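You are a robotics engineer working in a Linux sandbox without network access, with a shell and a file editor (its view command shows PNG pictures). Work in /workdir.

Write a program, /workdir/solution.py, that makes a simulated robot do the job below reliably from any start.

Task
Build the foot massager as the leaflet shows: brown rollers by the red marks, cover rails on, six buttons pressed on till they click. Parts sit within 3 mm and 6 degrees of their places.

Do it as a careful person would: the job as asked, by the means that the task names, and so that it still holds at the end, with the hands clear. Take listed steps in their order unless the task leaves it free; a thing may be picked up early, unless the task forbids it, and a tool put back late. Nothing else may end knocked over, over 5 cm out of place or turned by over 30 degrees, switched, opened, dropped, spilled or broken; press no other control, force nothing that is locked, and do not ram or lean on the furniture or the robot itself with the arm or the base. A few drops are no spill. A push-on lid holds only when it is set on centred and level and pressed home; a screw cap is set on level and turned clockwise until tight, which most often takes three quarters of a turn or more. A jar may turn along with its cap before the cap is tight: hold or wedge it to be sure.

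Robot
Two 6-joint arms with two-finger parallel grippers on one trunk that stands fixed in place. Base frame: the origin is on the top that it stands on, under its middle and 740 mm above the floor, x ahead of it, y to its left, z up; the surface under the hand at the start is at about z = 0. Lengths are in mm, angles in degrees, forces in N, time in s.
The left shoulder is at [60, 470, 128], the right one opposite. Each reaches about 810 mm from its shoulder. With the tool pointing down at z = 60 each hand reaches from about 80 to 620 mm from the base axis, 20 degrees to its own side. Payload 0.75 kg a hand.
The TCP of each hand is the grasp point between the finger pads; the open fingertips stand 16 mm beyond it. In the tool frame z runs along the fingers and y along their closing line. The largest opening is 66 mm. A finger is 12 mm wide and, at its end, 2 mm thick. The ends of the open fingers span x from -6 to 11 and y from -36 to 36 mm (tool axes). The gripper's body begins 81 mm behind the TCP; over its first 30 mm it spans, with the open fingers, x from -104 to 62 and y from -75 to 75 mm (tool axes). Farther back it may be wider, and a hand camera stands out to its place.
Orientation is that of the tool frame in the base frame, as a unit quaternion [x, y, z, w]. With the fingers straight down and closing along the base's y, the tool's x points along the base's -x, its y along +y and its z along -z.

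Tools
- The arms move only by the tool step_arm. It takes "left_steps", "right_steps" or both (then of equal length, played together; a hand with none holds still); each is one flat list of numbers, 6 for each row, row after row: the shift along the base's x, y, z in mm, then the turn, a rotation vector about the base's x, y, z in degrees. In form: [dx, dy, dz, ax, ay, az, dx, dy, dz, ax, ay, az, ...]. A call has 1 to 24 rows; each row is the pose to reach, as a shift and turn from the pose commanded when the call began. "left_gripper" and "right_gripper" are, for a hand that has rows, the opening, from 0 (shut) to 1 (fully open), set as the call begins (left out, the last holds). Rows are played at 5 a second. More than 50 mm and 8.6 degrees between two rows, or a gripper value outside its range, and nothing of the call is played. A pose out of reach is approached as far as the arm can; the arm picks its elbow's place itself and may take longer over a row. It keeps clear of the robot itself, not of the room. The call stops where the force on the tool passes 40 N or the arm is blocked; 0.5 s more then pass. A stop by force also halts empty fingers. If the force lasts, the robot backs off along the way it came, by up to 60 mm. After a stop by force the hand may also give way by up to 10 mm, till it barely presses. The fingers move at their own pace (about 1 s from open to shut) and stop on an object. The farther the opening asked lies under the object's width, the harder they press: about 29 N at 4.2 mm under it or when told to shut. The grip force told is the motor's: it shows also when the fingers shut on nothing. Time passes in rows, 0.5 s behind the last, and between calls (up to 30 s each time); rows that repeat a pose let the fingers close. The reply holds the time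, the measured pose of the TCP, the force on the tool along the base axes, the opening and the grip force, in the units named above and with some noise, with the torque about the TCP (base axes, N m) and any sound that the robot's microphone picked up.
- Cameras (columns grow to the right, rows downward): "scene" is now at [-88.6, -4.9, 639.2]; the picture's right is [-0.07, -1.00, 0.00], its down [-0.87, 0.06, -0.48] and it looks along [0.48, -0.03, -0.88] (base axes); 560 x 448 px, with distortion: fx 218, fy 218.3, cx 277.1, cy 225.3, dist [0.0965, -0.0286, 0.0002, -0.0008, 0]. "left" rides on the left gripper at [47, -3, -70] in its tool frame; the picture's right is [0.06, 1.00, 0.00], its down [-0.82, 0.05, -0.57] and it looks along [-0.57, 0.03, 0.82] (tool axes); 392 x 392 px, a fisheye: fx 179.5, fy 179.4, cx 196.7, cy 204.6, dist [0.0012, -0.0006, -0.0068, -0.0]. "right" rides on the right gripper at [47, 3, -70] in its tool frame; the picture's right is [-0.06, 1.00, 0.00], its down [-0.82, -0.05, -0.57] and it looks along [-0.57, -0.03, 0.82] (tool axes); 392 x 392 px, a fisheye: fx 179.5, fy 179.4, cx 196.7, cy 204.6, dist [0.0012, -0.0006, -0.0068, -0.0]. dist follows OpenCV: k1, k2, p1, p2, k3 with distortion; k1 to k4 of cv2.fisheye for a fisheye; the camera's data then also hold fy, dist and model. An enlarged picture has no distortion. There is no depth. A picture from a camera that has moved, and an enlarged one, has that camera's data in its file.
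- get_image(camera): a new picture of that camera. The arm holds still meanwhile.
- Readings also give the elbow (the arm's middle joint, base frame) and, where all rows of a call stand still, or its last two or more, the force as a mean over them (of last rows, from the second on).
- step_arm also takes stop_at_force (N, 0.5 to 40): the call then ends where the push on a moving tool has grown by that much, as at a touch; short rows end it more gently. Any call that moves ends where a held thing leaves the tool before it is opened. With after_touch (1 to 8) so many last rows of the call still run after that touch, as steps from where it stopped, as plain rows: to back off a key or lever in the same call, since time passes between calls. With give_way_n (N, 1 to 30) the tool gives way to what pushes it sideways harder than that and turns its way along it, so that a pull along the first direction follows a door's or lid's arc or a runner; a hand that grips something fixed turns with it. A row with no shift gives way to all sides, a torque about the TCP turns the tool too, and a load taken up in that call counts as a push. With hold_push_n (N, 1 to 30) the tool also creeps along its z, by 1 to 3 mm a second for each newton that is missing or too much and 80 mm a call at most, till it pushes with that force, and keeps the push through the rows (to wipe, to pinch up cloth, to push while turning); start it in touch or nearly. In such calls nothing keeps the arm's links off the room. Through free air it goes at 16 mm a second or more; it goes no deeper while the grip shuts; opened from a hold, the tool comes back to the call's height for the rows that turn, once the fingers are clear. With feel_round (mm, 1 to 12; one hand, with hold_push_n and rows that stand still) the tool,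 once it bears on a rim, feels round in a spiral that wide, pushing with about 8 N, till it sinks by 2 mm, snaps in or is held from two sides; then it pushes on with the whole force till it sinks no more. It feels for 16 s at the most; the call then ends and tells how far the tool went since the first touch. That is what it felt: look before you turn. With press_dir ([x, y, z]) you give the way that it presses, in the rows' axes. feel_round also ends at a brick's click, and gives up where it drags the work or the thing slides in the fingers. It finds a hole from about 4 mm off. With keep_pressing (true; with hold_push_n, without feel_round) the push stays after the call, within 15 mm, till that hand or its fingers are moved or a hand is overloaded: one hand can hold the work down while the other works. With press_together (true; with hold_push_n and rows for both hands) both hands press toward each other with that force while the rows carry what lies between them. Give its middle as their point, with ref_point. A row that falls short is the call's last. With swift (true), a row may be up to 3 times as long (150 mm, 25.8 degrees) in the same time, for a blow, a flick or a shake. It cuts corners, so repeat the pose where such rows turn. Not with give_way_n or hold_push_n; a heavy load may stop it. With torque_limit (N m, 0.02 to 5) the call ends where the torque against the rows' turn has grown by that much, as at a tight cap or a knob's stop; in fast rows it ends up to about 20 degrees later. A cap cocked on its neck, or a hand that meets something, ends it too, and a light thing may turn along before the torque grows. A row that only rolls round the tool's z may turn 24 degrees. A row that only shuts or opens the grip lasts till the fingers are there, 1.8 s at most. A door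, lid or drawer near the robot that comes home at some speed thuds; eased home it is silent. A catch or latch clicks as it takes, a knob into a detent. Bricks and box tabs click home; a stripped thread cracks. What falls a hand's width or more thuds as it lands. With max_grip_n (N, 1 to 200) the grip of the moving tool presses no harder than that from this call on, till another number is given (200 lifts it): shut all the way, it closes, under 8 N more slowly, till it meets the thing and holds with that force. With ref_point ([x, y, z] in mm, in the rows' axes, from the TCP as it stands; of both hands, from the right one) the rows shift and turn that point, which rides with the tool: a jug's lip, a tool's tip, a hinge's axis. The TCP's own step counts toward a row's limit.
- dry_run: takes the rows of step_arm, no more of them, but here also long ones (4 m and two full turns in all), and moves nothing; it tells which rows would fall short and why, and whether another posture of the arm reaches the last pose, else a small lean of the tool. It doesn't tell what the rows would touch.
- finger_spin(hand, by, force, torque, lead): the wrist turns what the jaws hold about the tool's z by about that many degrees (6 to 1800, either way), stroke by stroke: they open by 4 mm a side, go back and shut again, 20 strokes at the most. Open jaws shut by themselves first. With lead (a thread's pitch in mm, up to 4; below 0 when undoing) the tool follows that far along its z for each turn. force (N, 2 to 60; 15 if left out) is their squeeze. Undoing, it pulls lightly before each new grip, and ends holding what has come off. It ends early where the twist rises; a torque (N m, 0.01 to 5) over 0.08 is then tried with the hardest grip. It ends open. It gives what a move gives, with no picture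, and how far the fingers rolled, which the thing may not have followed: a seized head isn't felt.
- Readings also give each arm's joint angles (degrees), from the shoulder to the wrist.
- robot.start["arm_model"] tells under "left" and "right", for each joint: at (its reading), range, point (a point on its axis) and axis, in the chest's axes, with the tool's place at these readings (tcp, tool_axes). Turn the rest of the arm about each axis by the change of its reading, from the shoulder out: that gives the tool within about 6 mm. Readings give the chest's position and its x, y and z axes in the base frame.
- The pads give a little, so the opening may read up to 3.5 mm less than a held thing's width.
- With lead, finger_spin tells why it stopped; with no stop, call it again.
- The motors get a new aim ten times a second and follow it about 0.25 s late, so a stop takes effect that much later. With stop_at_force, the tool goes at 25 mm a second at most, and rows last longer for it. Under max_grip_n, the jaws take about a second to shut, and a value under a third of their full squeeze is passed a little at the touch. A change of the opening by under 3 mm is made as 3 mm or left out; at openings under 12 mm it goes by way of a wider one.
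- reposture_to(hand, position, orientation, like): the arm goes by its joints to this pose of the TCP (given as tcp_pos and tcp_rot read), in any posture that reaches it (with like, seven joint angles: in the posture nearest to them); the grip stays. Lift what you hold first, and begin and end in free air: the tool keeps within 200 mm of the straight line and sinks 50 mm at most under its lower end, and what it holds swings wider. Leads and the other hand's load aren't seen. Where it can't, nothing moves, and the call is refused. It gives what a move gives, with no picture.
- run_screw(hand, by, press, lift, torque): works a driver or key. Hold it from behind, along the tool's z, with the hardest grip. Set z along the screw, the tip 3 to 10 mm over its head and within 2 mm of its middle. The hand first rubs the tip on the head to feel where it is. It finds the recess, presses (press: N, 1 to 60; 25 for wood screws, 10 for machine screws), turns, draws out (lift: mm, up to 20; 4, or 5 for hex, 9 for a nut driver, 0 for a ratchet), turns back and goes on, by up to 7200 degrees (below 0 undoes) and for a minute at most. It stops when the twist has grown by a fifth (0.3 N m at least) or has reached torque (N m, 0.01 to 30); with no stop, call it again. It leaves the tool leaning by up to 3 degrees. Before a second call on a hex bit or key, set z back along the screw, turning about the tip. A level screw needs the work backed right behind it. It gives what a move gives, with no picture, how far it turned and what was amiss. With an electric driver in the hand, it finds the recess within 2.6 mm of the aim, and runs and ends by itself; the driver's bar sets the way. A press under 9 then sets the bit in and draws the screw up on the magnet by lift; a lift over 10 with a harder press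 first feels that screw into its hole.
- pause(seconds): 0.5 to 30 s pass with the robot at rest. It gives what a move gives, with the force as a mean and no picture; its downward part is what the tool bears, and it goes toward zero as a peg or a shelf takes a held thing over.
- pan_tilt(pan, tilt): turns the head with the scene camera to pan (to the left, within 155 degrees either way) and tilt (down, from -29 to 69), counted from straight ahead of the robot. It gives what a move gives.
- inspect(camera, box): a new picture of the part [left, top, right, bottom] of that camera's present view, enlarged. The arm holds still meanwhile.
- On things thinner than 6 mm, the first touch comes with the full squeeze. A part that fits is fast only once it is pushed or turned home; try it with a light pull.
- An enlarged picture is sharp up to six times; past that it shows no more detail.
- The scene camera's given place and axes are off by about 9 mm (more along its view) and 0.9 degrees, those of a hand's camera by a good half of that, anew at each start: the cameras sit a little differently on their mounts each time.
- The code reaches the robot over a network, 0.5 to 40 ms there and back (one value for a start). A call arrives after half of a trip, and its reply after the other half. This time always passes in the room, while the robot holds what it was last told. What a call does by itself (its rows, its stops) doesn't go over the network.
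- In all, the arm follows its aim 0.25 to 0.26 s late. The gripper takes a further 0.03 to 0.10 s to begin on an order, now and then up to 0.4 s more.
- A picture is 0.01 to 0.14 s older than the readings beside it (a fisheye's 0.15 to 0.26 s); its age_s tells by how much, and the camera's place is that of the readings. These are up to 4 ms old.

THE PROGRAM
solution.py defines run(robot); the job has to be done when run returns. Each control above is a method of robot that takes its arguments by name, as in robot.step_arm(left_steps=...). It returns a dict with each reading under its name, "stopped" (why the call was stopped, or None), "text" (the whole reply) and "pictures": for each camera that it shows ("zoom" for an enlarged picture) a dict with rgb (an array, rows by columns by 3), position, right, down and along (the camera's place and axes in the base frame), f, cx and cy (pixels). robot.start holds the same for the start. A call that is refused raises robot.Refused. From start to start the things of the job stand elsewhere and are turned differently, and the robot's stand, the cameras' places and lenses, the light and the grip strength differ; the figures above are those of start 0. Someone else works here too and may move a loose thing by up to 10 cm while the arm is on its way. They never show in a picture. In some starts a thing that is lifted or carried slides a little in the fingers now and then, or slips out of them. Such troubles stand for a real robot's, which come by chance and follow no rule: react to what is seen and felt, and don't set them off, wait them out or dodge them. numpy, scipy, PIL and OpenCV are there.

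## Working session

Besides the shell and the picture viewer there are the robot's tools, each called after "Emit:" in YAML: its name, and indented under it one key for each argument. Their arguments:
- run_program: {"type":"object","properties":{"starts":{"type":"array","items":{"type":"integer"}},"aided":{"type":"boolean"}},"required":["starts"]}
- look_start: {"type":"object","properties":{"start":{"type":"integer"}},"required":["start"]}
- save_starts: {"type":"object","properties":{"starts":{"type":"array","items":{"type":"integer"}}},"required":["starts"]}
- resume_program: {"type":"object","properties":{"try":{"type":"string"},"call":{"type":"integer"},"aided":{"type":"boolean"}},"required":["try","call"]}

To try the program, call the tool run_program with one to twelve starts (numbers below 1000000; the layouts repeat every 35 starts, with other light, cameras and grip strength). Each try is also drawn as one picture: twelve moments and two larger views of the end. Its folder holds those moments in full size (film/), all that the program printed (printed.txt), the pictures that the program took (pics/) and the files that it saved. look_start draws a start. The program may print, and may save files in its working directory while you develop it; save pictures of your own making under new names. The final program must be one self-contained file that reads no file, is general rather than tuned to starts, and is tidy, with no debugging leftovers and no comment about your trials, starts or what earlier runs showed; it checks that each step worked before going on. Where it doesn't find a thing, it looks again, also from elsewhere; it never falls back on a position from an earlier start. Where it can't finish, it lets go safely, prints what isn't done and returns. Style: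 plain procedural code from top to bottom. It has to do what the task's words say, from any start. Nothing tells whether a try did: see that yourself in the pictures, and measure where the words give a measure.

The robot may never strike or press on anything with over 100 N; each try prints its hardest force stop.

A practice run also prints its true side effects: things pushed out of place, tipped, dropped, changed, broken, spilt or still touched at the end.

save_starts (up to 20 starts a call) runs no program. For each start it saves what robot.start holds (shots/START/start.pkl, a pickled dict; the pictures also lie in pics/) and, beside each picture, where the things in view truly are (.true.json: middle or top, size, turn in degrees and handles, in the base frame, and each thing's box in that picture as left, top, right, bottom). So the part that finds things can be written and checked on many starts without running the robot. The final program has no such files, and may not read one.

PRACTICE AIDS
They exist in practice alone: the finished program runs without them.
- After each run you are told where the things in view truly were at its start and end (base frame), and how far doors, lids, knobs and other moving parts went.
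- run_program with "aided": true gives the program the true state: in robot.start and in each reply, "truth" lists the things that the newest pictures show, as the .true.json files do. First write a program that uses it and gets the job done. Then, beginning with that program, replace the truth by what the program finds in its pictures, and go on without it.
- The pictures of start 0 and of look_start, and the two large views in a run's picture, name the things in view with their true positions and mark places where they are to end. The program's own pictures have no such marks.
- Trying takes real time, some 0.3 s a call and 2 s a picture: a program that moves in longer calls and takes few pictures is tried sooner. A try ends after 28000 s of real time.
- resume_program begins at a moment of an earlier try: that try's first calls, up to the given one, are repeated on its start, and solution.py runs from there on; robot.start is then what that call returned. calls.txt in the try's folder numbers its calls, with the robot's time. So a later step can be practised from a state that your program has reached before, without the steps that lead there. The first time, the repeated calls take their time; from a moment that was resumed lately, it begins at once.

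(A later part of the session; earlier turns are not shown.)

```bash
cd /workdir; cat src/50_survey.py src/70_plan.py
```

```text
# ---------------------------------------------------------------- finding things by their colours

def colour_classes(colours, grey):
    """Which of the colours are those of the things of the job, given the table's grey."""
    L = np.log((colours + 4) / (grey + 4))
    chroma = L[..., [0, 2]] - L[..., [1]]
    hue, strength = heading(chroma), norm(chroma, axis=-1)
    warm = (strength > 0.16) & (hue > -85) & (hue < 15)
    dark = hue - 25 * L[..., 1] > -33
    red = warm & (chroma[..., 0] > 0.62) & (hue > -30)
    return {"wood": warm & ~dark, "brown": warm & dark & ~red & (L[..., 1] > -1.5), "red": red,
            "green": (strength > 0.25) & (abs(hue) > 165) | (strength > 0.25) & (hue < -110),
            "blue": (strength > 0.2) & (hue > 90) & (hue < 135)}


def table_grey(colours):
    """The commonest of the bright and nearly grey colours."""
    L = np.log(colours[colours.min(-1) > 0.6 * np.median(colours)] + 4)
    chroma, middle = L[:, [0, 2]] - L[:, [1]], np.array([0.05, 0.0])
    for radius in (0.2, 0.15, 0.1, 0.06):
        near = norm(chroma - middle, axis=1) <= max(radius, norm(chroma - middle, axis=1).min())
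        middle = np.median(chroma[near], 0)
    return np.exp(np.median(L[near], 0)) - 4


def roughness(view):
    """How much fine pattern there is round each pixel."""
    brightness = np.log(view["image"].sum(2) + 30)
    return cv2.GaussianBlur(np.minimum(abs(brightness - cv2.GaussianBlur(brightness, (0, 0), 2)), 0.04), (0, 0), 2.5)


def top_view(views, height, leaflet):
    """The colour classes at the table's cells, where the views see them at this height."""
    cells = CELLS + height * UP
    colours, seen = np.zeros((*cells.shape[:2], 4), np.float32), np.zeros(cells.shape[:2], bool)
    for view in views:
        uv = pixels(view, cells)
        inside = in_picture(view, uv, 1)
        colours[inside], seen = sample(np.dstack([view["rgb"], roughness(view)]), uv)[inside], seen | inside
    eye, P = carry(inv(leaflet["pose"]), views[0]["pose"][:3, 3]), carry(inv(leaflet["pose"]), cells)
    crossing = P + (eye - P) * (P[..., :1] / (P[..., :1] - eye[0]))
    seen &= ~((P[..., 0] > 0) & (abs(crossing[..., 1:]) < np.add(leaflet["half"][1:], 6)).all(-1))
    classes = colour_classes(colours[..., :3], table_grey(colours[seen, :3]))
    classes["ribs"], classes["rough"] = ((classes["wood"] | classes["brown"]) & (colours[..., 3] > least)
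                                         for least in (0.026, 0.018))
    classes["plain"] = classes["wood"] & ~classes["ribs"]
    return {name: (mask & seen).astype(np.float32) for name, mask in classes.items()}


def footprint(half, yaw, offsets):
    """Which of the offsets lie in a turned rectangle, or in a disc where it has a single measure."""
    P = offsets @ about("z", yaw)[:2, :2]
    return norm(P, axis=-1) < half[0] if len(half) == 1 else (abs(P) < half).all(-1)


def best_footprints(mask, half, step, least):
    """The poses at which the mask fills such a footprint and is empty around it, the best first."""
    count, yaws, scores = int((norm(half) + 14) / CELL) + 1, range(0, 180 if len(half) == 2 else 1, step), []
    offsets = grid(*[np.arange(-count, count + 1) * CELL] * 2).reshape(2 * count + 1, -1, 2)
    for yaw in yaws:
        core = footprint(half, yaw, offsets)
        rim = footprint(np.add(half, 13), yaw, offsets) & ~footprint(np.add(half, 4), yaw, offsets)
        score = cv2.filter2D(mask, -1, core / core.sum() - 0.6 * rim / rim.sum(), borderType=cv2.BORDER_CONSTANT)
        scores.append(cv2.GaussianBlur(score, (0, 0), 1))
    score, best, found = np.max(scores, 0), np.argmax(scores, 0).ravel(), []
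    while score.max() > least and len(found) < 30:
        found.append(pose(about("z", yaws[best[score.argmax()]]), CELLS.reshape(-1, 3)[score.argmax()]))
        score[covered(found[-1], np.multiply(half, 1.6))] = 0
    return found


def covered(T, half):
    """Which of the table's cells lie in the footprint at T."""
    return footprint(half, heading(T[:3, 0]), CELLS[..., :2] - T[:2, 3])


def best_rim(view, field, rim, half, rough, ranges):
    """The pose of a box's foot at which the field is highest inside its rim and lowest outside.

    The rough guess is for x, y, the turn and the lean; the search goes by the ranges round the first three."""
    best, loose = np.r_[rough, 1.0], [[-3, 0, 3], [-0.02, 0, 0.02]] if rough[3] else [[0], [0]]
    for steps in ([np.arange(-r, r + 1, step) for r, step in zip(ranges, (6, 6, 3))] + [[0], [0]],
                  [np.arange(-6, 7, 2)] * 2 + [np.arange(-2, 2.1, 0.5)] + loose):
        tries = best + grid(*steps)
        T = pose(about("z", tries[:, 2]) @ about("y", tries[:, 3]) * tries[:, 4, None, None], tries[:, :3] * [1, 1, 0])
        inner, outer = (np.concatenate([sample(field, pixels(view, carry(piece, (rim + UP) * half + d * np.trunc(rim))))
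                                        for piece in np.array_split(T, 4)]) for d in (-7, 7))
        best = tries[np.clip(inner - outer, -0.4, 0.4).mean(1).argmax()]
    return pose(about("z", best[2]) @ about("y", best[3]), best[:3] * [1, 1, 0])


def find_room(view):
    """The leaflet, a bright leaning board; the basket, a bluish box; and the wall behind the grey table."""
    image, along = view["image"], np.linspace(-0.85, 0.85, 12)
    brightness, blueness = np.log(image.sum(2) + 10), np.log((image[..., 2] + 10) / (image[..., 0] + 10))
    rim = np.r_[grid([0], along, [-1, 1]), grid([0], [-1, 1], along)]
    leaflet = best_rim(view, brightness, rim, LEAFLET_HALF, [550, 0, 0, 32], [108, 216, 15])
    rim = np.r_[grid([-1], along, [-1]), grid(along, [-1], [-1]), grid([1], along, [1]), grid(along, [1], [1])]
    basket = best_rim(view, blueness, rim, BASKET_HALF, [450, 560, 0, 0], [150, 150, 30])
    rim = np.r_[grid([-1, 1], along, [0]), grid(along, [-1], [0])]
    table = best_rim(view, blueness, rim, TABLE_HALF, [340, 60, 0, 0], [90, 120, 6])
    boxes = (("leaflet", leaflet, [3, 0, 0], LEAFLET_HALF), ("basket", basket, [0, 0, 0], BASKET_HALF),
             ("wall", table, [TABLE_HALF[0] + 62, 0, 0], (50, 900, 400)))
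    return [{"kind": kind, "pose": T @ pose(p=shift + half * UP), "half": half} for kind, T, shift, half in boxes]


def find_frame(top):
    """The frame's rough pose in a top view, or None."""
    for T in best_footprints(top["wood"] + top["red"] + top["brown"] + top["green"], (126, 108), 4, 0.55)[:1]:
        turns = T @ pose(about("z", [0, 90, 180, 270]))
        marks = [(top["red"][covered(turned @ pose(p=[0, -96, 0]), (95, 22))].sum()
                  + top["brown"][covered(turned @ pose(p=[0, -68, 0]), (95, 22))].sum()) for turned in turns]
        if max(marks) > 300 / CELL ** 2:
            return {"kind": "frame", "pose": turns[np.argmax(marks)]}
    return None


def in_sight(eye, things):
    """Which of the table's cells, at the height of a roller's axle, the eye sees past the things."""
    cells = CELLS[::2, ::2] + 16 * UP
    return ~hidden(cells.reshape(-1, 3), eye, things, 3).reshape(cells.shape[:2]).repeat(2, 0).repeat(2, 1)


def borne_out(views, part):
    """Whether the edges in the sharpest of the views bear out a part that was found by its colour."""
    view = max(views, key=lambda view: in_picture(view, pixels(view, corners(part, 0))).mean() ** 3
               * pixels_per_mm(view, part["pose"]))
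    for spread in (5, 2.5):
        part = locate([view], part, [], spread_of(part, spread, spread))
    return agreement([view], part, []) > 0.6


def find_loose(views, top, free, supports):
    """The rough poses of the parts in the free cells of the views' top view at the height of a roller's axle."""
    parts, taken, eye, heights = [], np.zeros_like(free), views[0]["pose"][:3, 3], np.arange(70, -1, -2)[:, None]
    for kind, colour in (("rail", "wood"), ("ribbed", "wood"), ("green", "green"), ("smooth", "brown"),
                         ("ribbed", "ribs"), ("button", "brown")):
        half = {"rail": (104, 11), "button": (10,)}.get(kind, (43, 15))
        for T in best_footprints(top[colour] * free * ~taken, half, *((3, 0.55) if kind == "rail" else (9, 0.4))):
            places = eye + (raised(T, 16)[:3, 3] - eye) * (eye[2] - heights - RESTING[kind]) / (eye[2] - 16)
            borne = np.any([distance(thing, places - (RESTING[kind] + 1) * UP) < 0 for thing in supports], 0)
            part = {"kind": kind, "pose": pose(T[:3, :3] @ UPRIGHT[kind], places[np.argmax(borne | (heights.T == 0))])}
            if taken[covered(T, half)].mean() < 0.3 and borne_out(views, part):
                parts.append(part)
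                taken |= covered(T, np.add(half, 7))
    return parts


def at_cells(values, points):
    """The values that a map of the table's cells has under the points."""
    uv = (points - CELLS[0, 0])[..., 1::-1] / CELL
    return sample(np.asarray(values, np.float32), uv.reshape(len(uv), -1, 2)).reshape(uv.shape[:-1])


def resting_poses(kind, things, area):
    """Batches of the poses in which such a part may come to rest on the things, with its middle in the area."""
    (length, _), floor = FOOTPRINTS[kind], np.full(area.shape, RESTING[kind])
    near = cv2.dilate(area.astype(np.uint8), np.ones((31, 31))) > 0
    for height in np.arange(RESTING[kind], 90, 2):
        touches = np.any([distance(thing, CELLS[near] + height * UP) < RESTING[kind] for thing in things], 0)
        floor[near] = np.where(touches, height + 1, floor[near])
    places, along = CELLS[::2, ::2][area[::2, ::2]], np.linspace(-length, length, 15)
    slopes = np.arange(-36, 37, 3) * (kind != "button")
    for yaw in range(0, 1 if kind == "button" else 180, 4 if kind == "rail" else 9):
        under = at_cells(floor, places[:, None] + np.outer(along, about("z", yaw)[:, 0]))
        heights = (under[:, None] + np.outer(np.tan(np.radians(slopes)), along)).max(2) + abs(slopes) / 100
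        R = about("z", yaw) @ about("y", slopes)[heights.argmin(1)]
        yield pose(R, places + np.outer(heights.min(1), UP))


def filling(kind, poses, mask, eye):
    """How well such a part at these poses, seen from the eye, fills the mask of a top view at an axle's height."""
    length, width = FOOTPRINTS[kind]
    core = grid(np.linspace(-0.9, 0.9, 11) * max(length, 7), np.multiply([-0.45, 0, 0.45], width), [0])
    rim = np.r_[grid(np.linspace(-length, length, 7), [-width - 8, width + 8], [0]),
                grid([-length - 18, length + 18], [-5, 0, 5], [0])]
    inner, outer = (at_cells(mask, eye + (X - eye) * (eye[2] - 16) / (eye[2] - X[..., 2:])).mean(1)
                    for X in (carry(poses, core), carry(poses, rim)))
    return inner - 0.3 * outer


def likely_rests(kind, things, area, mask, eye):
    """The resting poses in the area at which such a part best fills the mask, all unlike each other."""
    batches, found = list(resting_poses(kind, things, area)), []
    scores = np.concatenate([filling(kind, poses, mask, eye) for poses in batches])
    poses = np.concatenate(batches)[np.argsort(-scores)[:(scores > 0.35).sum()]]
    while len(poses) and len(found) < 20:
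        found.append(poses[0] @ pose(UPRIGHT[kind]))
        poses = poses[norm((poses - poses[0])[:, :3] * [FOOTPRINTS[kind][0], 0, 0, 1], axis=(1, 2)) > 10]
    return found


def opened(mask, size):
    """The mask without what is narrower than so many cells."""
    return cv2.morphologyEx(mask, cv2.MORPH_OPEN, np.ones((size, size)))


def find_mats(top, free):
    """The blue mats that the parts lie on."""
    blue = opened(top["blue"], 3)
    filled = np.maximum(blue, 0.6 * (top["wood"] + top["brown"] + top["green"])) * free
    return [{"kind": "mat", "pose": raised(T, MAT_HALF[2]), "half": MAT_HALF}
            for T in best_footprints(filled, MAT_HALF[:2], 2, 0.5) if blue[covered(T, MAT_HALF[:2])].mean() > 0.3][:2]


# ---------------------------------------------------------------- planning

def grips(kind):
    """Poses that such a part may have in the tool's axes, and what speaks against each.

    In a tight spot a roller may be taken by the end of its axle, with the fingers leaning away from its body."""
    pitches = np.arange(-180, 180, 7.5) if kind == "button" else np.arange(-37.5, 46, 7.5)
    choices = grid(pitches, list(DEPTHS[kind]), list(OFF_CENTRE[kind]))
    pitch, depth, along = choices[(abs(choices[:, 2]) < 50) | (choices[:, 0] * np.sign(choices[:, 2]) < -20)].T
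    places = np.stack([0 * pitch + FINGER_MIDDLE, 0 * pitch, depth], 1)
    poses = pose(about("y", pitch) @ DOWN @ UPRIGHT[kind], places) @ pose(p=np.outer(-along, [1, 0, 0]))
    return poses, np.array([DEPTHS[kind][a] + OFF_CENTRE[kind][b] for a, b in zip(depth, along)])


def grip_width(kind, grip):
    """How wide the part is where the fingers take it."""
    by_axle = kind in ROLLERS and abs(carry(inv(grip), [FINGER_MIDDLE, 0, 8])[0]) > BODY_END - 2
    return 2 * AXLE_RADIUS if by_axle else WIDTHS[kind]


def alike(kind, T):
    """The poses in which such a part looks just as it does at T."""
    rolls = about("x", [0] if kind == "rail" else np.arange(0, 360, 7.5))
    turns = pose(rolls if kind == "button" else np.r_[rolls, about("z", 180) @ rolls])
    return (T[..., None, :, :] @ turns).reshape(-1, 4, 4)


def effort(arm, tools):
    """What speaks against working with the tool in these poses, also that it has failed in one like them."""
    tilt, slope = angle_between(tools[..., :3, 2], -UP), 90 - angle_between(tools[..., :3, 1], UP)
    cost = strain(arm, tools) + (tilt / 32) ** 2 + (slope / 18) ** 2 + 0.5 * strain(arm, drawn_back(tools, 60))
    for T in arm["failed"]:
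        cost = cost + (norm((tools - T)[..., :3, :] * [50, 50, 50, 1], axis=(-2, -1)) < 18)
    return np.where(tilt < 52, cost, np.inf)


def easiest(arm, grip, goals, opening, things, overlap=0):
    """The cost and the number of the goal that the arm serves best with this grip, clear of the things."""
    tools = goals @ inv(grip)
    costs, (points, room) = effort(arm, tools), hand_points(opening)
    for k in np.argsort(costs)[:26]:
        if costs[k] == np.inf:
            break
        path = np.array([drawn_back(tools[k], way) for way in (0, 12, 30, 55)])
        if clearance(carry(path, points), room, things, overlap) > -overlap:
            return costs[k], k
    return np.inf, None


def seat_goals(world, seats):
    return alike(seats[0]["kind"], np.array([seated(world, seat)["pose"] for seat in seats]))


def ways_down(kind, grip):
    """The tool's tilts at which the part may be set on the table, with the work that is then still left.

    A button that lies on its dome is righted by way of its side; laid with the dome too low, it tips back."""
    tilts = np.arange(-45, 36, 2.5)
    leaning = angle_between(DOWN @ about("y", tilts) @ grip[:3, 0], UP)
    if kind == "button":
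        sideways = 5 + abs(leaning - 88) / 30 + np.maximum(leaning - 98, 0) / 2
        left = np.select([leaning < 18, abs(leaning - 88) < 18], [leaning / 30, sideways], 20)
    else:
        left = abs(leaning - 90) / 3
    return tilts, left + (tilts / 45) ** 2


def ready_to_fit(part):
    return part["kind"] != "button" or part["pose"][2, 0] > 0.995 and part.get("flat", True)


def fitting_effort(arm, kind, grip, goals):
    """What speaks against fitting a part with this grip. A button is aimed best when seen along its axis."""
    if grip[2, 0 if kind == "button" else 2] > -0.6 or kind == "button" and grip[2, 3] > FINGERTIP:
        return np.inf
    slant = angle_between(arm["mount"][:3, 3] - grip[:3, 3], grip[:3, 0]) if kind == "button" else 0
    return effort(arm, goals @ inv(grip)).min() + (slant / 15) ** 2


def plan(world, part, seats):
    """The best way to take the part: the arm, the grip, the opening and the part's pose that goes with it. Or None.

    Where there is little room, the fingers open less, and at the worst they brush past what is in the way."""
    kind, things = part["kind"], [thing for thing in everything(world) if thing is not part]
    (poses, costs), starts, goals = grips(kind), alike(kind, part["pose"]), seat_goals(world, seats)
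    options, best = [], {"cost": np.inf}
    fitting = [[CARE * fitting_effort(arm, kind, grip, goals) for grip in poses] for arm in world["arms"]]
    relay = RELAY + min(np.min(fitting), 15)
    for arm, onwards in zip(world["arms"], fitting):
        for grip, cost, onward in zip(poses, costs + effort(arm, starts @ inv(poses)[:, None]).min(1), onwards):
            if cost < np.inf:
                options.append((cost + relay + ways_down(kind, grip)[1].min(), arm, grip, False))
                options += [(cost + onward, arm, grip, True)] if ready_to_fit(part) else []
    for spare, overlap, penalty in SQUEEZES:
        for bound, arm, grip, direct in sorted(options, key=lambda option: option[0]):
            if bound + penalty >= best["cost"]:
                break
            opening = grip_width(kind, grip) + spare
            cost, k = easiest(arm, grip, starts, opening, things, overlap)
            cost += bound + penalty - effort(arm, starts @ inv(grip)).min()
            if direct and cost < best["cost"]:
                onward = easiest(arm, grip, goals, WIDTHS[kind] + 5, things)[0]
                cost += CARE * (onward - effort(arm, goals @ inv(grip)).min())
            if cost < best["cost"]:
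                best = {"cost": cost, "arm": arm, "grip": grip, "opening": opening + 1, "pose": starts[k],
                        "direct": direct, "tight": penalty > 0}
    return best if "arm" in best else None


def underside(part):
    """The height of the part's lowest point."""
    T = part["pose"]
    if part["kind"] == "rail":
        return carry(T, BOX * RAIL_HALF)[:, 2].min()
    s, r = PROFILES[part["kind"]]
    if part["kind"] in ROLLERS:
        s, r = np.r_[s, -AXLE_END, AXLE_END], np.r_[r, AXLE_RADIUS, AXLE_RADIUS]
    return T[2, 3] + (s * T[2, 0] - r * norm(T[:2, 0])).min()


def place_to_set_down(world, arm, seats):
    """A pose of the tool that sets its part on the bare table, where the work can best go on. Or None."""
    part, things, top = arm["held"], everything(world), top_view([scene_view(world)], 12, world["leaflet"])
    tilts, left = ways_down(part["kind"], part["pose"])
    taken = opened(top["wood"] + top["brown"] + top["green"], 3)
    taken = np.r_[CELLS[taken > 0, :2][::3], [[0, 0]]]
    spots = grid(np.arange(50, 500, 20), np.arange(-420, 421, 20), [5])
    spots = spots[np.min([distance(thing, spots) for thing in things], 0) > 32] * [1, 1, 0]
    goals = seat_goals(world, seats)
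    taker = min(world["arms"], key=lambda other: norm(goals[:, :3, 3] - other["shoulder"], axis=1).min())
    (points, room), found = hand_points(arm["opening"] + 10), []
    for tilt, work in sorted(zip(tilts, left), key=lambda pair: pair[1])[:6]:
        tools = pose(about("z", np.arange(0, 360, 15)) @ DOWN @ about("y", tilt))
        height = 0.7 - underside(dict(part, pose=tools[0] @ part["pose"]))
        places = spots[:, None] + height * UP - (tools @ part["pose"])[:, :3, 3] * [1, 1, 0]
        tools = pose(tools[:, :3, :3], places).reshape(-1, 4, 4)
        far = norm(tools[:, :3, 3] - (taker if work < 5 else arm)["shoulder"], axis=1)
        costs = work + effort(arm, tools) + ((far - 380) / 160) ** 2
        for k in np.argsort(costs)[:600]:
            laid = dict(part, pose=tools[k] @ part["pose"])
            if costs[k] == np.inf or len(found) >= 6:
                break
            body, girth = part_points(laid)
            if (all(norm(gap(tools[k], other)) > 70 for _, other in found)
                    and norm(body[:, None, :2] - taken, axis=2).min() > girth[0] + 12
                    and clearance(body, girth + 12, things, -50) > 0
                    and clearance(carry(tools[k], points), room, things, -2) > 0):
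                onward = plan(world, at_rest(laid), seats) or {"cost": 100}
                found.append((work + effort(arm, tools[k]) + onward["cost"], tools[k]))
        if found:
            return min(found, key=lambda pair: pair[0])[1]
    return None


def at_rest(part):
    """The part as it lies once it is let go just over the table."""
    T, kind = part["pose"], part["kind"]
    if kind == "button" and T[2, 0] > 0.8:
        return {"kind": kind, "pose": pose(UPRIGHT[kind], [*T[:2, 3], RESTING[kind]])}
    height = WIDTHS[kind] / 2 if kind == "button" else RESTING[kind]
    return {"kind": kind, "pose": pose(about("z", heading(T[:3, 0])), [*T[:2, 3], height])}
```

```bash
cd /workdir; cat src/60_room.py
```

```text
# ---------------------------------------------------------------- keeping clear

def make_seats():
    """The places of the parts in the frame's axes, step by step as the leaflet has them."""
    steps = [[(kind, pose(p=[side * WALLS[2] / 2, y, AXLE_HEIGHT])) for side in (-1, 1)]
             for kind, y in zip(ROWS, SLOTS)]
    steps.append([("rail", pose(about("z", 90), [x, 0, WALL_TOP + RAIL_HALF[2]])) for x in WALLS])
    steps.append([("button", pose(UPRIGHT["button"], [x, y, WALL_TOP + 2 * RAIL_HALF[2] + RESTING["button"]]))
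                  for x, y in grid(WALLS, PEGS)])
    return [[{"kind": kind, "place": place, "filled": False} for kind, place in step] for step in steps]


def make_world(robot):
    arms = [make_arm(robot.start, hand) for hand in ("left", "right")]
    posts = [(-20, 0, 40, 700), (-20, 0, 63, 150)]
    posts += [(*arm["shoulder"][:2], radius, height) for arm in arms for radius, height in ((112, 135), (92, 250))]
    return {"robot": robot, "arms": arms, "steps": make_seats(), "frame": None, "loose": [], "furnishings": [],
            "scene error": np.eye(4), "troubles": [],
            "posts": [{"kind": "post", "pose": pose(p=[x, y, height / 2]), "half": (radius, radius, height / 2)}
                      for x, y, radius, height in posts]}


def seated(world, seat):
    return {"kind": seat["kind"], "pose": world["frame"]["pose"] @ seat["place"]}


def all_seats(world, filled):
    return [seat for step in world["steps"] for seat in step if seat["filled"] == filled]


def assembly(world):
    """The frame and the parts that are on it."""
    return [] if world["frame"] is None else [world["frame"]] + [seated(world, seat) for seat in all_seats(world, True)]


def mats(world):
    return [thing for thing in world["furnishings"] if thing["kind"] == "mat"]


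def everything(world):
    return world["posts"] + world["furnishings"] + world["loose"] + assembly(world)


def hand_points(opening):
    """Points on the fingers, the gripper and the wrist in the tool's axes, and the room that each needs."""
    x0, x1, y0, y1 = finger_section(back := np.array([0, 2.5, 5, 8, 12, 16, 21, 27, 34, 42, 51, 60]))
    finger = np.concatenate([np.stack([x0 + share * (x1 - x0), side * (opening / 2 + y), FINGERTIP - back], 1)
                             for share in (0, 0.5, 1) for y in (y0, y1) for side in (-1, 1)])
    body = np.r_[grid([-20, 25], np.linspace(-75, 75, 8), [-81, -110]), grid([35, 62], [-14, 14], [-57, -85]),
                 grid([-20, 25], np.multiply([-1, -0.5, 0.5, 1], opening / 2 + 36), [-55]),
                 grid(np.linspace(-104, -25, 5), [-25, 0, 25], [-81, -135]),
                 grid([-45, 45], [-45, 45], [-130, -170, -210, -245])]
    return np.r_[finger, body], np.r_[1.0 + 0.1 * (FINGERTIP - finger[:, 2]), np.full(len(body), 9.0)]


def part_points(part):
    """Points along a part's axis, and the room that each needs."""
    length, radius = {"rail": (105, 13), "button": (0, 12)}.get(part["kind"], (53, 16))
    points = carry(part["pose"], grid(np.linspace(-length, length, 1 + length // 7), [0], [0]))
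    return points, np.full(len(points), radius)


def clearance(points, room, things, floor=0.0):
    """How much more room than they need these points have, from the things and from the floor."""
    least = (points[..., 2] - room).min() - floor
    low, high = points.reshape(-1, 3).min(0), points.reshape(-1, 3).max(0)
    for thing in things:
        middle = thing["pose"][:3, 3]
        if norm(np.clip(middle, low, high) - middle) < thing_size(thing) + 40:
            least = min(least, (distance(thing, points) - room).min())
    return least


def load_points(arm, opening=None):
    """The points of the hand and of what it holds."""
    pieces = [hand_points(arm["opening"] if opening is None else opening)]
    pieces += [part_points(arm["held"])] if arm["held"] else []
    return [np.concatenate(piece) for piece in zip(*pieces)]


def drawn_back(tool, height):
    """The tool's pose, drawn up by this height, square to its closing line."""
    way = UP - tool[..., 2:3, 1] * tool[..., :3, 1]
    return pose(tool[..., :3, :3], tool[..., :3, 3] + height * way / np.maximum(way[..., 2:], 0.4))


def hovering(tool, points, room):
    """The tool's pose, drawn up till all its points are at travelling height."""
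    return drawn_back(tool, max(0.0, TRAVEL_HEIGHT - (carry(tool, points)[:, 2] - room).min()))


def travel(world, arm, tool, opening=None):
    """As fly, once the other arm is out of the way."""
    for other in world["arms"]:
        if other is not arm:
            park(world, other)
    return fly(world, arm, tool, opening)


def fly(world, arm, tool, opening=None):
    """Lifts the hand to travelling height and takes it to this pose on an arc. Tells whether it is there."""
    robot, things = world["robot"], everything(world)
    points, room = load_points(arm, max(arm["opening"], opening or 0))
    above = hovering(tool_pose(arm), points, room)
    for _ in range(2):
        if above[2, 3] > tool_pose(arm)[2, 3] + 8:
            attain(robot, arm, above, 20)
    goal, lifts = readings_for(arm, tool), (0, 5, 10, 16, 24, 34, 46)
    spare = [min(8, clearance(carry(tool_pose(arm, arc(arm["q"], goal, 24, lift)[2:-2]), points), room, things,
                              TRAVEL_HEIGHT - 20)) for lift in lifts]
    options = {} if opening is None else {arm["hand"] + "_gripper": min(opening / 66, 1.0)}
    return attain(robot, arm, tool, 40, lifts[np.argmax(spare)], **options)


def park(world, arm):
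    """Takes the arm to its own side, where it hides nothing."""
    tool = pose(DOWN, np.multiply(PARK, [1, arm["side"], 1]))
    arm["parked"] = arm["parked"] or fly(world, arm, tool) or fly(world, arm, tool)


# ---------------------------------------------------------------- looking

def box_around(view, points, margin):
    """The part of the view to enlarge for these points. Its corners stay inside a fisheye's circle."""
    uv, first, last = pixels(view, points).reshape(-1, 2), np.zeros(2), np.array(view["rgb"].shape[1::-1])
    low, high, middle = uv.min(0) - margin, uv.max(0) + margin, np.array([view["cx"], view["cy"]])
    if view.get("model") == "fisheye":
        extent = np.maximum(np.maximum(middle - low, high - middle), 30)
        extent *= min(1, 1.09 * view["f"] / norm(extent))
        first, last = np.maximum(first, middle - extent), np.minimum(last, middle + extent)
    low = np.clip(low, first, last - 24)
    return np.r_[low, np.clip(high, low + 24, last)].astype(int).tolist()


def scene_view(world, points=None):
    """A picture from the head: the whole view, or these points enlarged."""
    if points is None:
        picture = world["robot"].get_image(camera="scene")["pictures"]["scene"]
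    else:
        box = box_around(world["scene"], points, 2)
        picture = world["robot"].inspect(camera="scene", box=box)["pictures"]["zoom"]
    return make_view(picture, world["scene error"] @ told_camera(picture))


def hand_view(world, arm, points=None):
    """A picture from the hand: the whole view, or these points enlarged."""
    robot, hand = world["robot"], arm["hand"]
    if points is None:
        picture = robot.get_image(camera=hand)["pictures"][hand]
    else:
        lens = dict(arm["lens"], pose=tool_pose(arm) @ arm["mount"])
        picture = robot.inspect(camera=hand, box=box_around(lens, points, 4))["pictures"]["zoom"]
    return make_view(picture, tool_pose(arm) @ arm["mount"])


def corners(thing, margin):
    """The corners of a box around the thing; of a roller, of one around its body and one around its axle."""
    halves = {"button": [(10, 10, 10)], "rail": [RAIL_HALF], "frame": [(124, 106, 30)]}
    halves = halves.get(thing["kind"], [(44, 15, 15), (54, 2, 2)])
    middle = 30 * UP if thing["kind"] == "frame" else 0
    return carry(thing["pose"], middle + np.concatenate([BOX * np.add(half, margin) for half in halves]))


def close_views(world, arm, part, margin):
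    """Enlarged pictures of a part from the hand; of a rail, one for each end."""
    if part["kind"] != "rail":
        return [hand_view(world, arm, corners(part, margin))]
    box = BOX * np.add((10, 10, 4), margin)
    return [hand_view(world, arm, carry(part["pose"], box + [x, 0, 0])) for x in PEGS]


def fit_frame(world, views, rough, spread, others=()):
    """The frame as the views show it near the rough pose, or None."""
    parts = [{"kind": seat["kind"], "pose": seat["place"]} for seat in all_seats(world, True)]
    frame = fit_shape(views, dict(rough, parts=parts), others, spread, (2.5, 1.5, 0.8, 0.6))
    return frame if frame["agreement"] > 0.3 and frame["share"] > 0.42 else None


def look_at_frame(world, arm, seat, shift):
    """Measures from the hand where the frame stands, most closely at this seat. Tells whether it is where it was."""
    others, T = [fingers(arm)] + ([held_part(arm)] if arm["held"] else []), world["frame"]["pose"]
    views = [hand_view(world, arm)] + close_views(world, arm, seated(world, seat), 14)
    level = {"kind": "frame", "pose": pose(about("z", heading(T[:3, 0])), T[:3, 3] * [1, 1, 0])}
    frame = fit_frame(world, views, level, [shift, shift, 0.7, 0.2, 0.2, shift / 2], others)
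    if frame is None or frame["agreement"] < 0.45 or norm(gap(frame["pose"], level["pose"])) > 9:
        return False
    world["frame"] = frame
    return True


def fit_peg(view, rough, others):
    """The top of a peg as the view shows it near the rough pose. Its rings lie close, so many places are tried."""
    level, steps = np.array([0.01, 1, 1, 0.01, 0.01, 0.01]), np.arange(-2, 3) * 0.7
    near = locate([view], rough, others, 1.8 * level)
    fits = [refine([view], dict(rough, pose=near["pose"] @ pose(p=shift)), others, 0.6 * level, (0.5, 0.35, 0.3))
            for shift in grid([0], steps, steps)]
    return max(fits, key=lambda fit: fit["share"])


def look_at_pegs(world, arm, seat):
    """Corrects the frame's pose by the very pegs that the held rail or button is to go on. Tells whether they show."""
    T, (x, y, _), eye = world["frame"]["pose"], seat["place"][:3, 3], (tool_pose(arm) @ arm["mount"])[:3, 3]
    due = carry(T, grid([x], PEGS if seat["kind"] == "rail" else [y], [PEG_TOP]))
    due, found = due[np.argsort(norm(due - eye, axis=1))], []
    for top in due:
        view = hand_view(world, arm, top + 9 * BOX)
        peg = fit_peg(view, {"kind": "peg", "pose": pose(UPRIGHT["button"], top)}, [fingers(arm), held_part(arm)])
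        if peg["share"] < 0.58 or peg["count"] < 30:
            return False
        found.append(peg["pose"][:3, 3])
    swing = heading(found[-1] - found[0]) - heading(due[-1] - due[0])
    world["frame"]["pose"] = pose(about("z", swing), found[0]) @ pose(p=-due[0]) @ T
    return True


def look_at_seat(world, arm, seat, shift):
    """Measures from the hand where the held part has to go. Tells whether the frame is where it was."""
    found = look_at_frame(world, arm, seat, shift)
    return seat["kind"] not in ROLLERS and look_at_pegs(world, arm, seat) or found


def axle_evidence(view, roller):
    """Above zero where the view shows the bare metal of the nearer axle end just beyond the body, else below."""
    eye = carry(inv(roller["pose"]), view["pose"][:3, 3])
    line = [np.sign(eye[0]) * np.array([x, 0, 0]) + r * unit(eye * [0, 1, 1]) for x, r in ((41, 14), (50, AXLE_RADIUS))]
    uv = pixels(view, carry(roller["pose"], np.add(np.array(line)[:, None], grid(*[(-0.8, 0, 0.8)] * 3))))
    body, axle = np.log(np.median(sample(view["image"], uv), 1) + 6).std(1)
    return float(np.interp(axle / (body + 0.01), [0.4, 0.9], [1, -1])) if in_picture(view, uv).all() else 0.0


def with_merit(views, part):
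    bonus = np.mean([axle_evidence(view, part) for view in views]) if part["kind"] in ROLLERS else 0
    return dict(part, merit=part["agreement"] + 0.1 * bonus)


def fit_part(views, rough, others, spread):
    """The part as the views show it near the rough pose. A roller is also tried one rib further each way."""
    fits = [fit_shape(views, rough, others, spread)]
    if rough["kind"] in RIBS and spread[0] > 2:
        fits += [fit_shape(views, dict(rough, pose=fits[0]["pose"] @ pose(p=[x, 0, 0])), others, np.divide(spread, 2))
                 for x in np.multiply(RIBS[rough["kind"]], [-1, 1])]
    return max((with_merit(views, fit) for fit in fits), key=lambda fit: fit["merit"])


def hole_evidence(view, button):
    """Above zero where the view shows the dark hole as it should, below zero where it should but doesn't."""
    hole = carry(button["pose"], [-RESTING["button"], 0, 0])
    if angle_between(hole - view["pose"][:3, 3], button["pose"][:3, 0]) > 72:
        return 0.0
    inner, outer = (sample(view["image"], pixels(view, carry(button["pose"], circle([-9, 0, 0], r, "x", 12)[0]))[None])
                    for r in (2.2, 6.7))
    return float(np.interp(np.median(inner[..., 0]) / np.median(outer[..., 0]), [0.65, 0.85], [1, -1]))


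def lies_flat(middle, things):
    """Whether a button there rests on the bare table or well on a mat, with nothing to lean on."""
    for thing in things:
        if thing["kind"] == "mat":
            if -2 < (abs(carry(inv(thing["pose"]), middle)) - MAT_HALF)[:2].max() < 16:
                return False
        elif distance(thing, middle) < 13:
            return False
    return True


def fit_button(views, rough, others):
    """As fit_part, for a button that may stand or lie any way round. Only one that lies flat is known well."""
    rough = dict(rough, pose=pose(UPRIGHT["button"], rough["pose"][:3, 3]))
    middle = fit_part(views, rough, others, [6, 6, 6, 0.01, 0.01, 0.01])["pose"][:3, 3]
    flat = lies_flat(middle, others)
    axes = np.r_[grid([0], [-90, 90]), grid(np.arange(0, 360, 15), [0]), grid(np.arange(0, 360, 30), [-58, 58])]
    fits = []
    for yaw, slope in axes[:26] if flat else axes:
        part = dict(rough, pose=pose(about("z", yaw) @ about("y", slope), middle))
        singly = [(view, refine([view], part, others, [1.5] * 3 + [0.01] * 3, (4, 2.5, 1.5, 0.8))) for view in views]
        borne = np.mean([agreement([view], fit, others) for view, fit in singly])
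        merit = borne + 0.4 * sum(hole_evidence(view, fit) for view, fit in singly) + 0.04 * (slope == -90)
        place = np.mean([fit["pose"][:3, 3] for _, fit in singly], 0)
        fits.append(dict(part, pose=pose(part["pose"][:3, :3], place), agreement=borne, merit=merit, flat=flat))
    return max(fits, key=lambda fit: fit["merit"])


def survey(world):
    """Looks the table over from the head, with the arms out of the way. Tells whether the frame is found."""
    for arm in world["arms"]:
        park(world, arm)
    world["scene"], known = scene_view(world), world["frame"]
    leaflet, basket, wall = find_room(world["scene"])
    views = [world["scene"]] + [scene_view(world, grid(xs, ys, [0])) for xs in ((300, 780), (-30, 340))
                                for ys in ((-520, 30), (-30, 520))]
    top, eye = top_view(views, 16, leaflet), world["scene"]["pose"][:3, 3]
    rough = find_frame(top)
    if rough is None:
        return False
    unmoved = known is not None and norm(gap(known["pose"], rough["pose"]) * [1, 1, 0, 0, 0, 4]) < 40
    seeds = [pose(p=[x, 0, 0]) @ rough["pose"] for x in (-16, 0, 16)] + ([known["pose"]] if unmoved else [])
    view = scene_view(world, corners(rough, 15))
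    fits = [fit_frame(world, [view], dict(rough, pose=T), [5, 5, 8, 1, 1, 2]) for T in seeds]
    frame = max(filter(None, fits), key=lambda fit: fit["agreement"], default=None)
    furnishings = [leaflet, basket, wall] + find_mats(top_view(views, 8, leaflet), in_sight(eye, [basket]))
    world.update(frame=frame or (known if unmoved else rough), leaflet=leaflet, furnishings=furnishings)
    free = in_sight(eye, assembly(world) + [basket]) & ~covered(world["frame"]["pose"], (128, 110))
    world["loose"] = find_loose(views, top, free, mats(world))
    return frame is not None


def is_new(part, parts):
    """Whether none of the parts is this one, seen before."""
    return all(other["kind"] != part["kind"] or norm((other["pose"] - part["pose"])[:2, 3]) > 18 for other in parts)


# ---------------------------------------------------------------- calibration

def find_mount(arm):
    """Finds how the hand's camera sits, from the fingers in its picture."""
    view = make_view(arm["lens"], arm["mount"])
    hand = locate([view], fingers(arm, np.eye(4)), [], [5, 5, 5, 0.5, 0.5, 0.5])
    hand = refine([view], hand, [], [3, 3, 3, 0.5, 0.5, 0.7])
    if hand["share"] > 0.5:
        arm["mount"] = inv(hand["pose"]) @ arm["mount"]


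def viewpoints(world, arm, target, tilts, ranges):
    """Poses of the tool, the easiest first, from which the hand's camera sees the target above the fingers."""
    yaw, tilt, way = grid(np.arange(0, 360, 15), tilts, ranges).T
    tools = pose(about("z", yaw) @ DOWN @ about("y", tilt))
    camera = tools @ arm["mount"]
    tools[:, :3, 3] = target - unit(camera[:, :3, 2] - 0.3 * camera[:, :3, 1]) * way[:, None] - camera[:, :3, 3]
    points, room = load_points(arm)
    costs = strain(arm, tools)
    return np.array([tools[k] for k in np.argsort(costs) if costs[k] < 1.5
                     and clearance(carry(tools[k], points), room, everything(world), TRAVEL_HEIGHT - 20) > 15])


def visit(world, target):
    """Takes the nearest arm that can to where its camera sees the target. Gives that arm, or None."""
    for arm in sorted(world["arms"], key=lambda arm: norm(arm["shoulder"] - target)):
        for tool in viewpoints(world, arm, target, (-20, 0, 20), (190, 240))[:1]:
            if travel(world, arm, tool):
                return arm
    return None


def unlike(arm, tools, count):
    """So many of the tool's poses, as unlike each other as may be."""
    q, chosen = inverse(arm, tools) * [1, 1, 1, 0.5, 1, 0.25], [0]
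    while len(chosen) < count:
        chosen.append(norm(q[:, None] - q[chosen], axis=2).min(1).argmax())
    return tools[sorted(chosen, key=lambda k: q[k, 5])]


def calibrate(world):
    """Finds the errors of the joints and of the cameras from views of the frame. Tells whether that worked."""
    arms, before, sightings = world["arms"], world["frame"]["pose"], []
    for number, arm in enumerate(arms):
        for tool in unlike(arm, viewpoints(world, arm, before[:3, 3], (-20, 0, 20), (230, 280)), 6):
            travel(world, arm, tool)
            view = hand_view(world, arm)
            rough = find_frame(top_view([view], 16, world["leaflet"]))
            frame = rough and fit_frame(world, [view], rough, [6, 6, 10, 3, 3, 2], [fingers(arm)])
            if frame:
                sightings.append((number, arm["q"], inv(frame["pose"]) @ view["pose"]))
    if np.bincount([number for number, _, _ in sightings], minlength=2).min() < 3:
        return False
    if not survey(world) or norm(gap(world["frame"]["pose"], before)[[0, 1, 5]]) > 4:
        return False
    start = pose(about("z", heading(before[:3, 0])), before[:3, 3] * [1, 1, 0])

    def unpack(x):
        return moved(start, [x[0], x[1], 0, 0, 0, x[2]]), x[3:15].reshape(2, 6), x[15:].reshape(2, 6)

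    def errors(x):
        frame, offsets, mounts = unpack(x)
        ahead, found = pose(p=100 * UP), []
        for number, q, camera in sightings:
            model = forward(arms[number], q + offsets[number])[0] @ arms[number]["mount"] @ twist(mounts[number])
            found.append(gap(frame @ camera @ ahead, model @ ahead) * [1, 1, 1, 3, 3, 3])
        unlikely = np.r_[x[:3] / [15, 15, 2], offsets.ravel() / 4, (mounts / np.repeat([0.6, 0.3], 3)).ravel()]
        return np.r_[np.ravel(found), unlikely]

    solution = least_squares(errors, least_squares(errors, np.zeros(27)).x, loss="soft_l1", f_scale=0.7)
    if np.median(abs(solution.fun[:6 * len(sightings)])) > 1:
        return False
    frame, offsets, mounts = unpack(solution.x)
    for arm, offset, mount in zip(arms, offsets, mounts):
        arm.update(offsets=offset, mount=arm["mount"] @ twist(mount))
    world["scene error"] = frame @ inv(world["frame"]["pose"]) @ world["scene error"]
    return survey(world)
```

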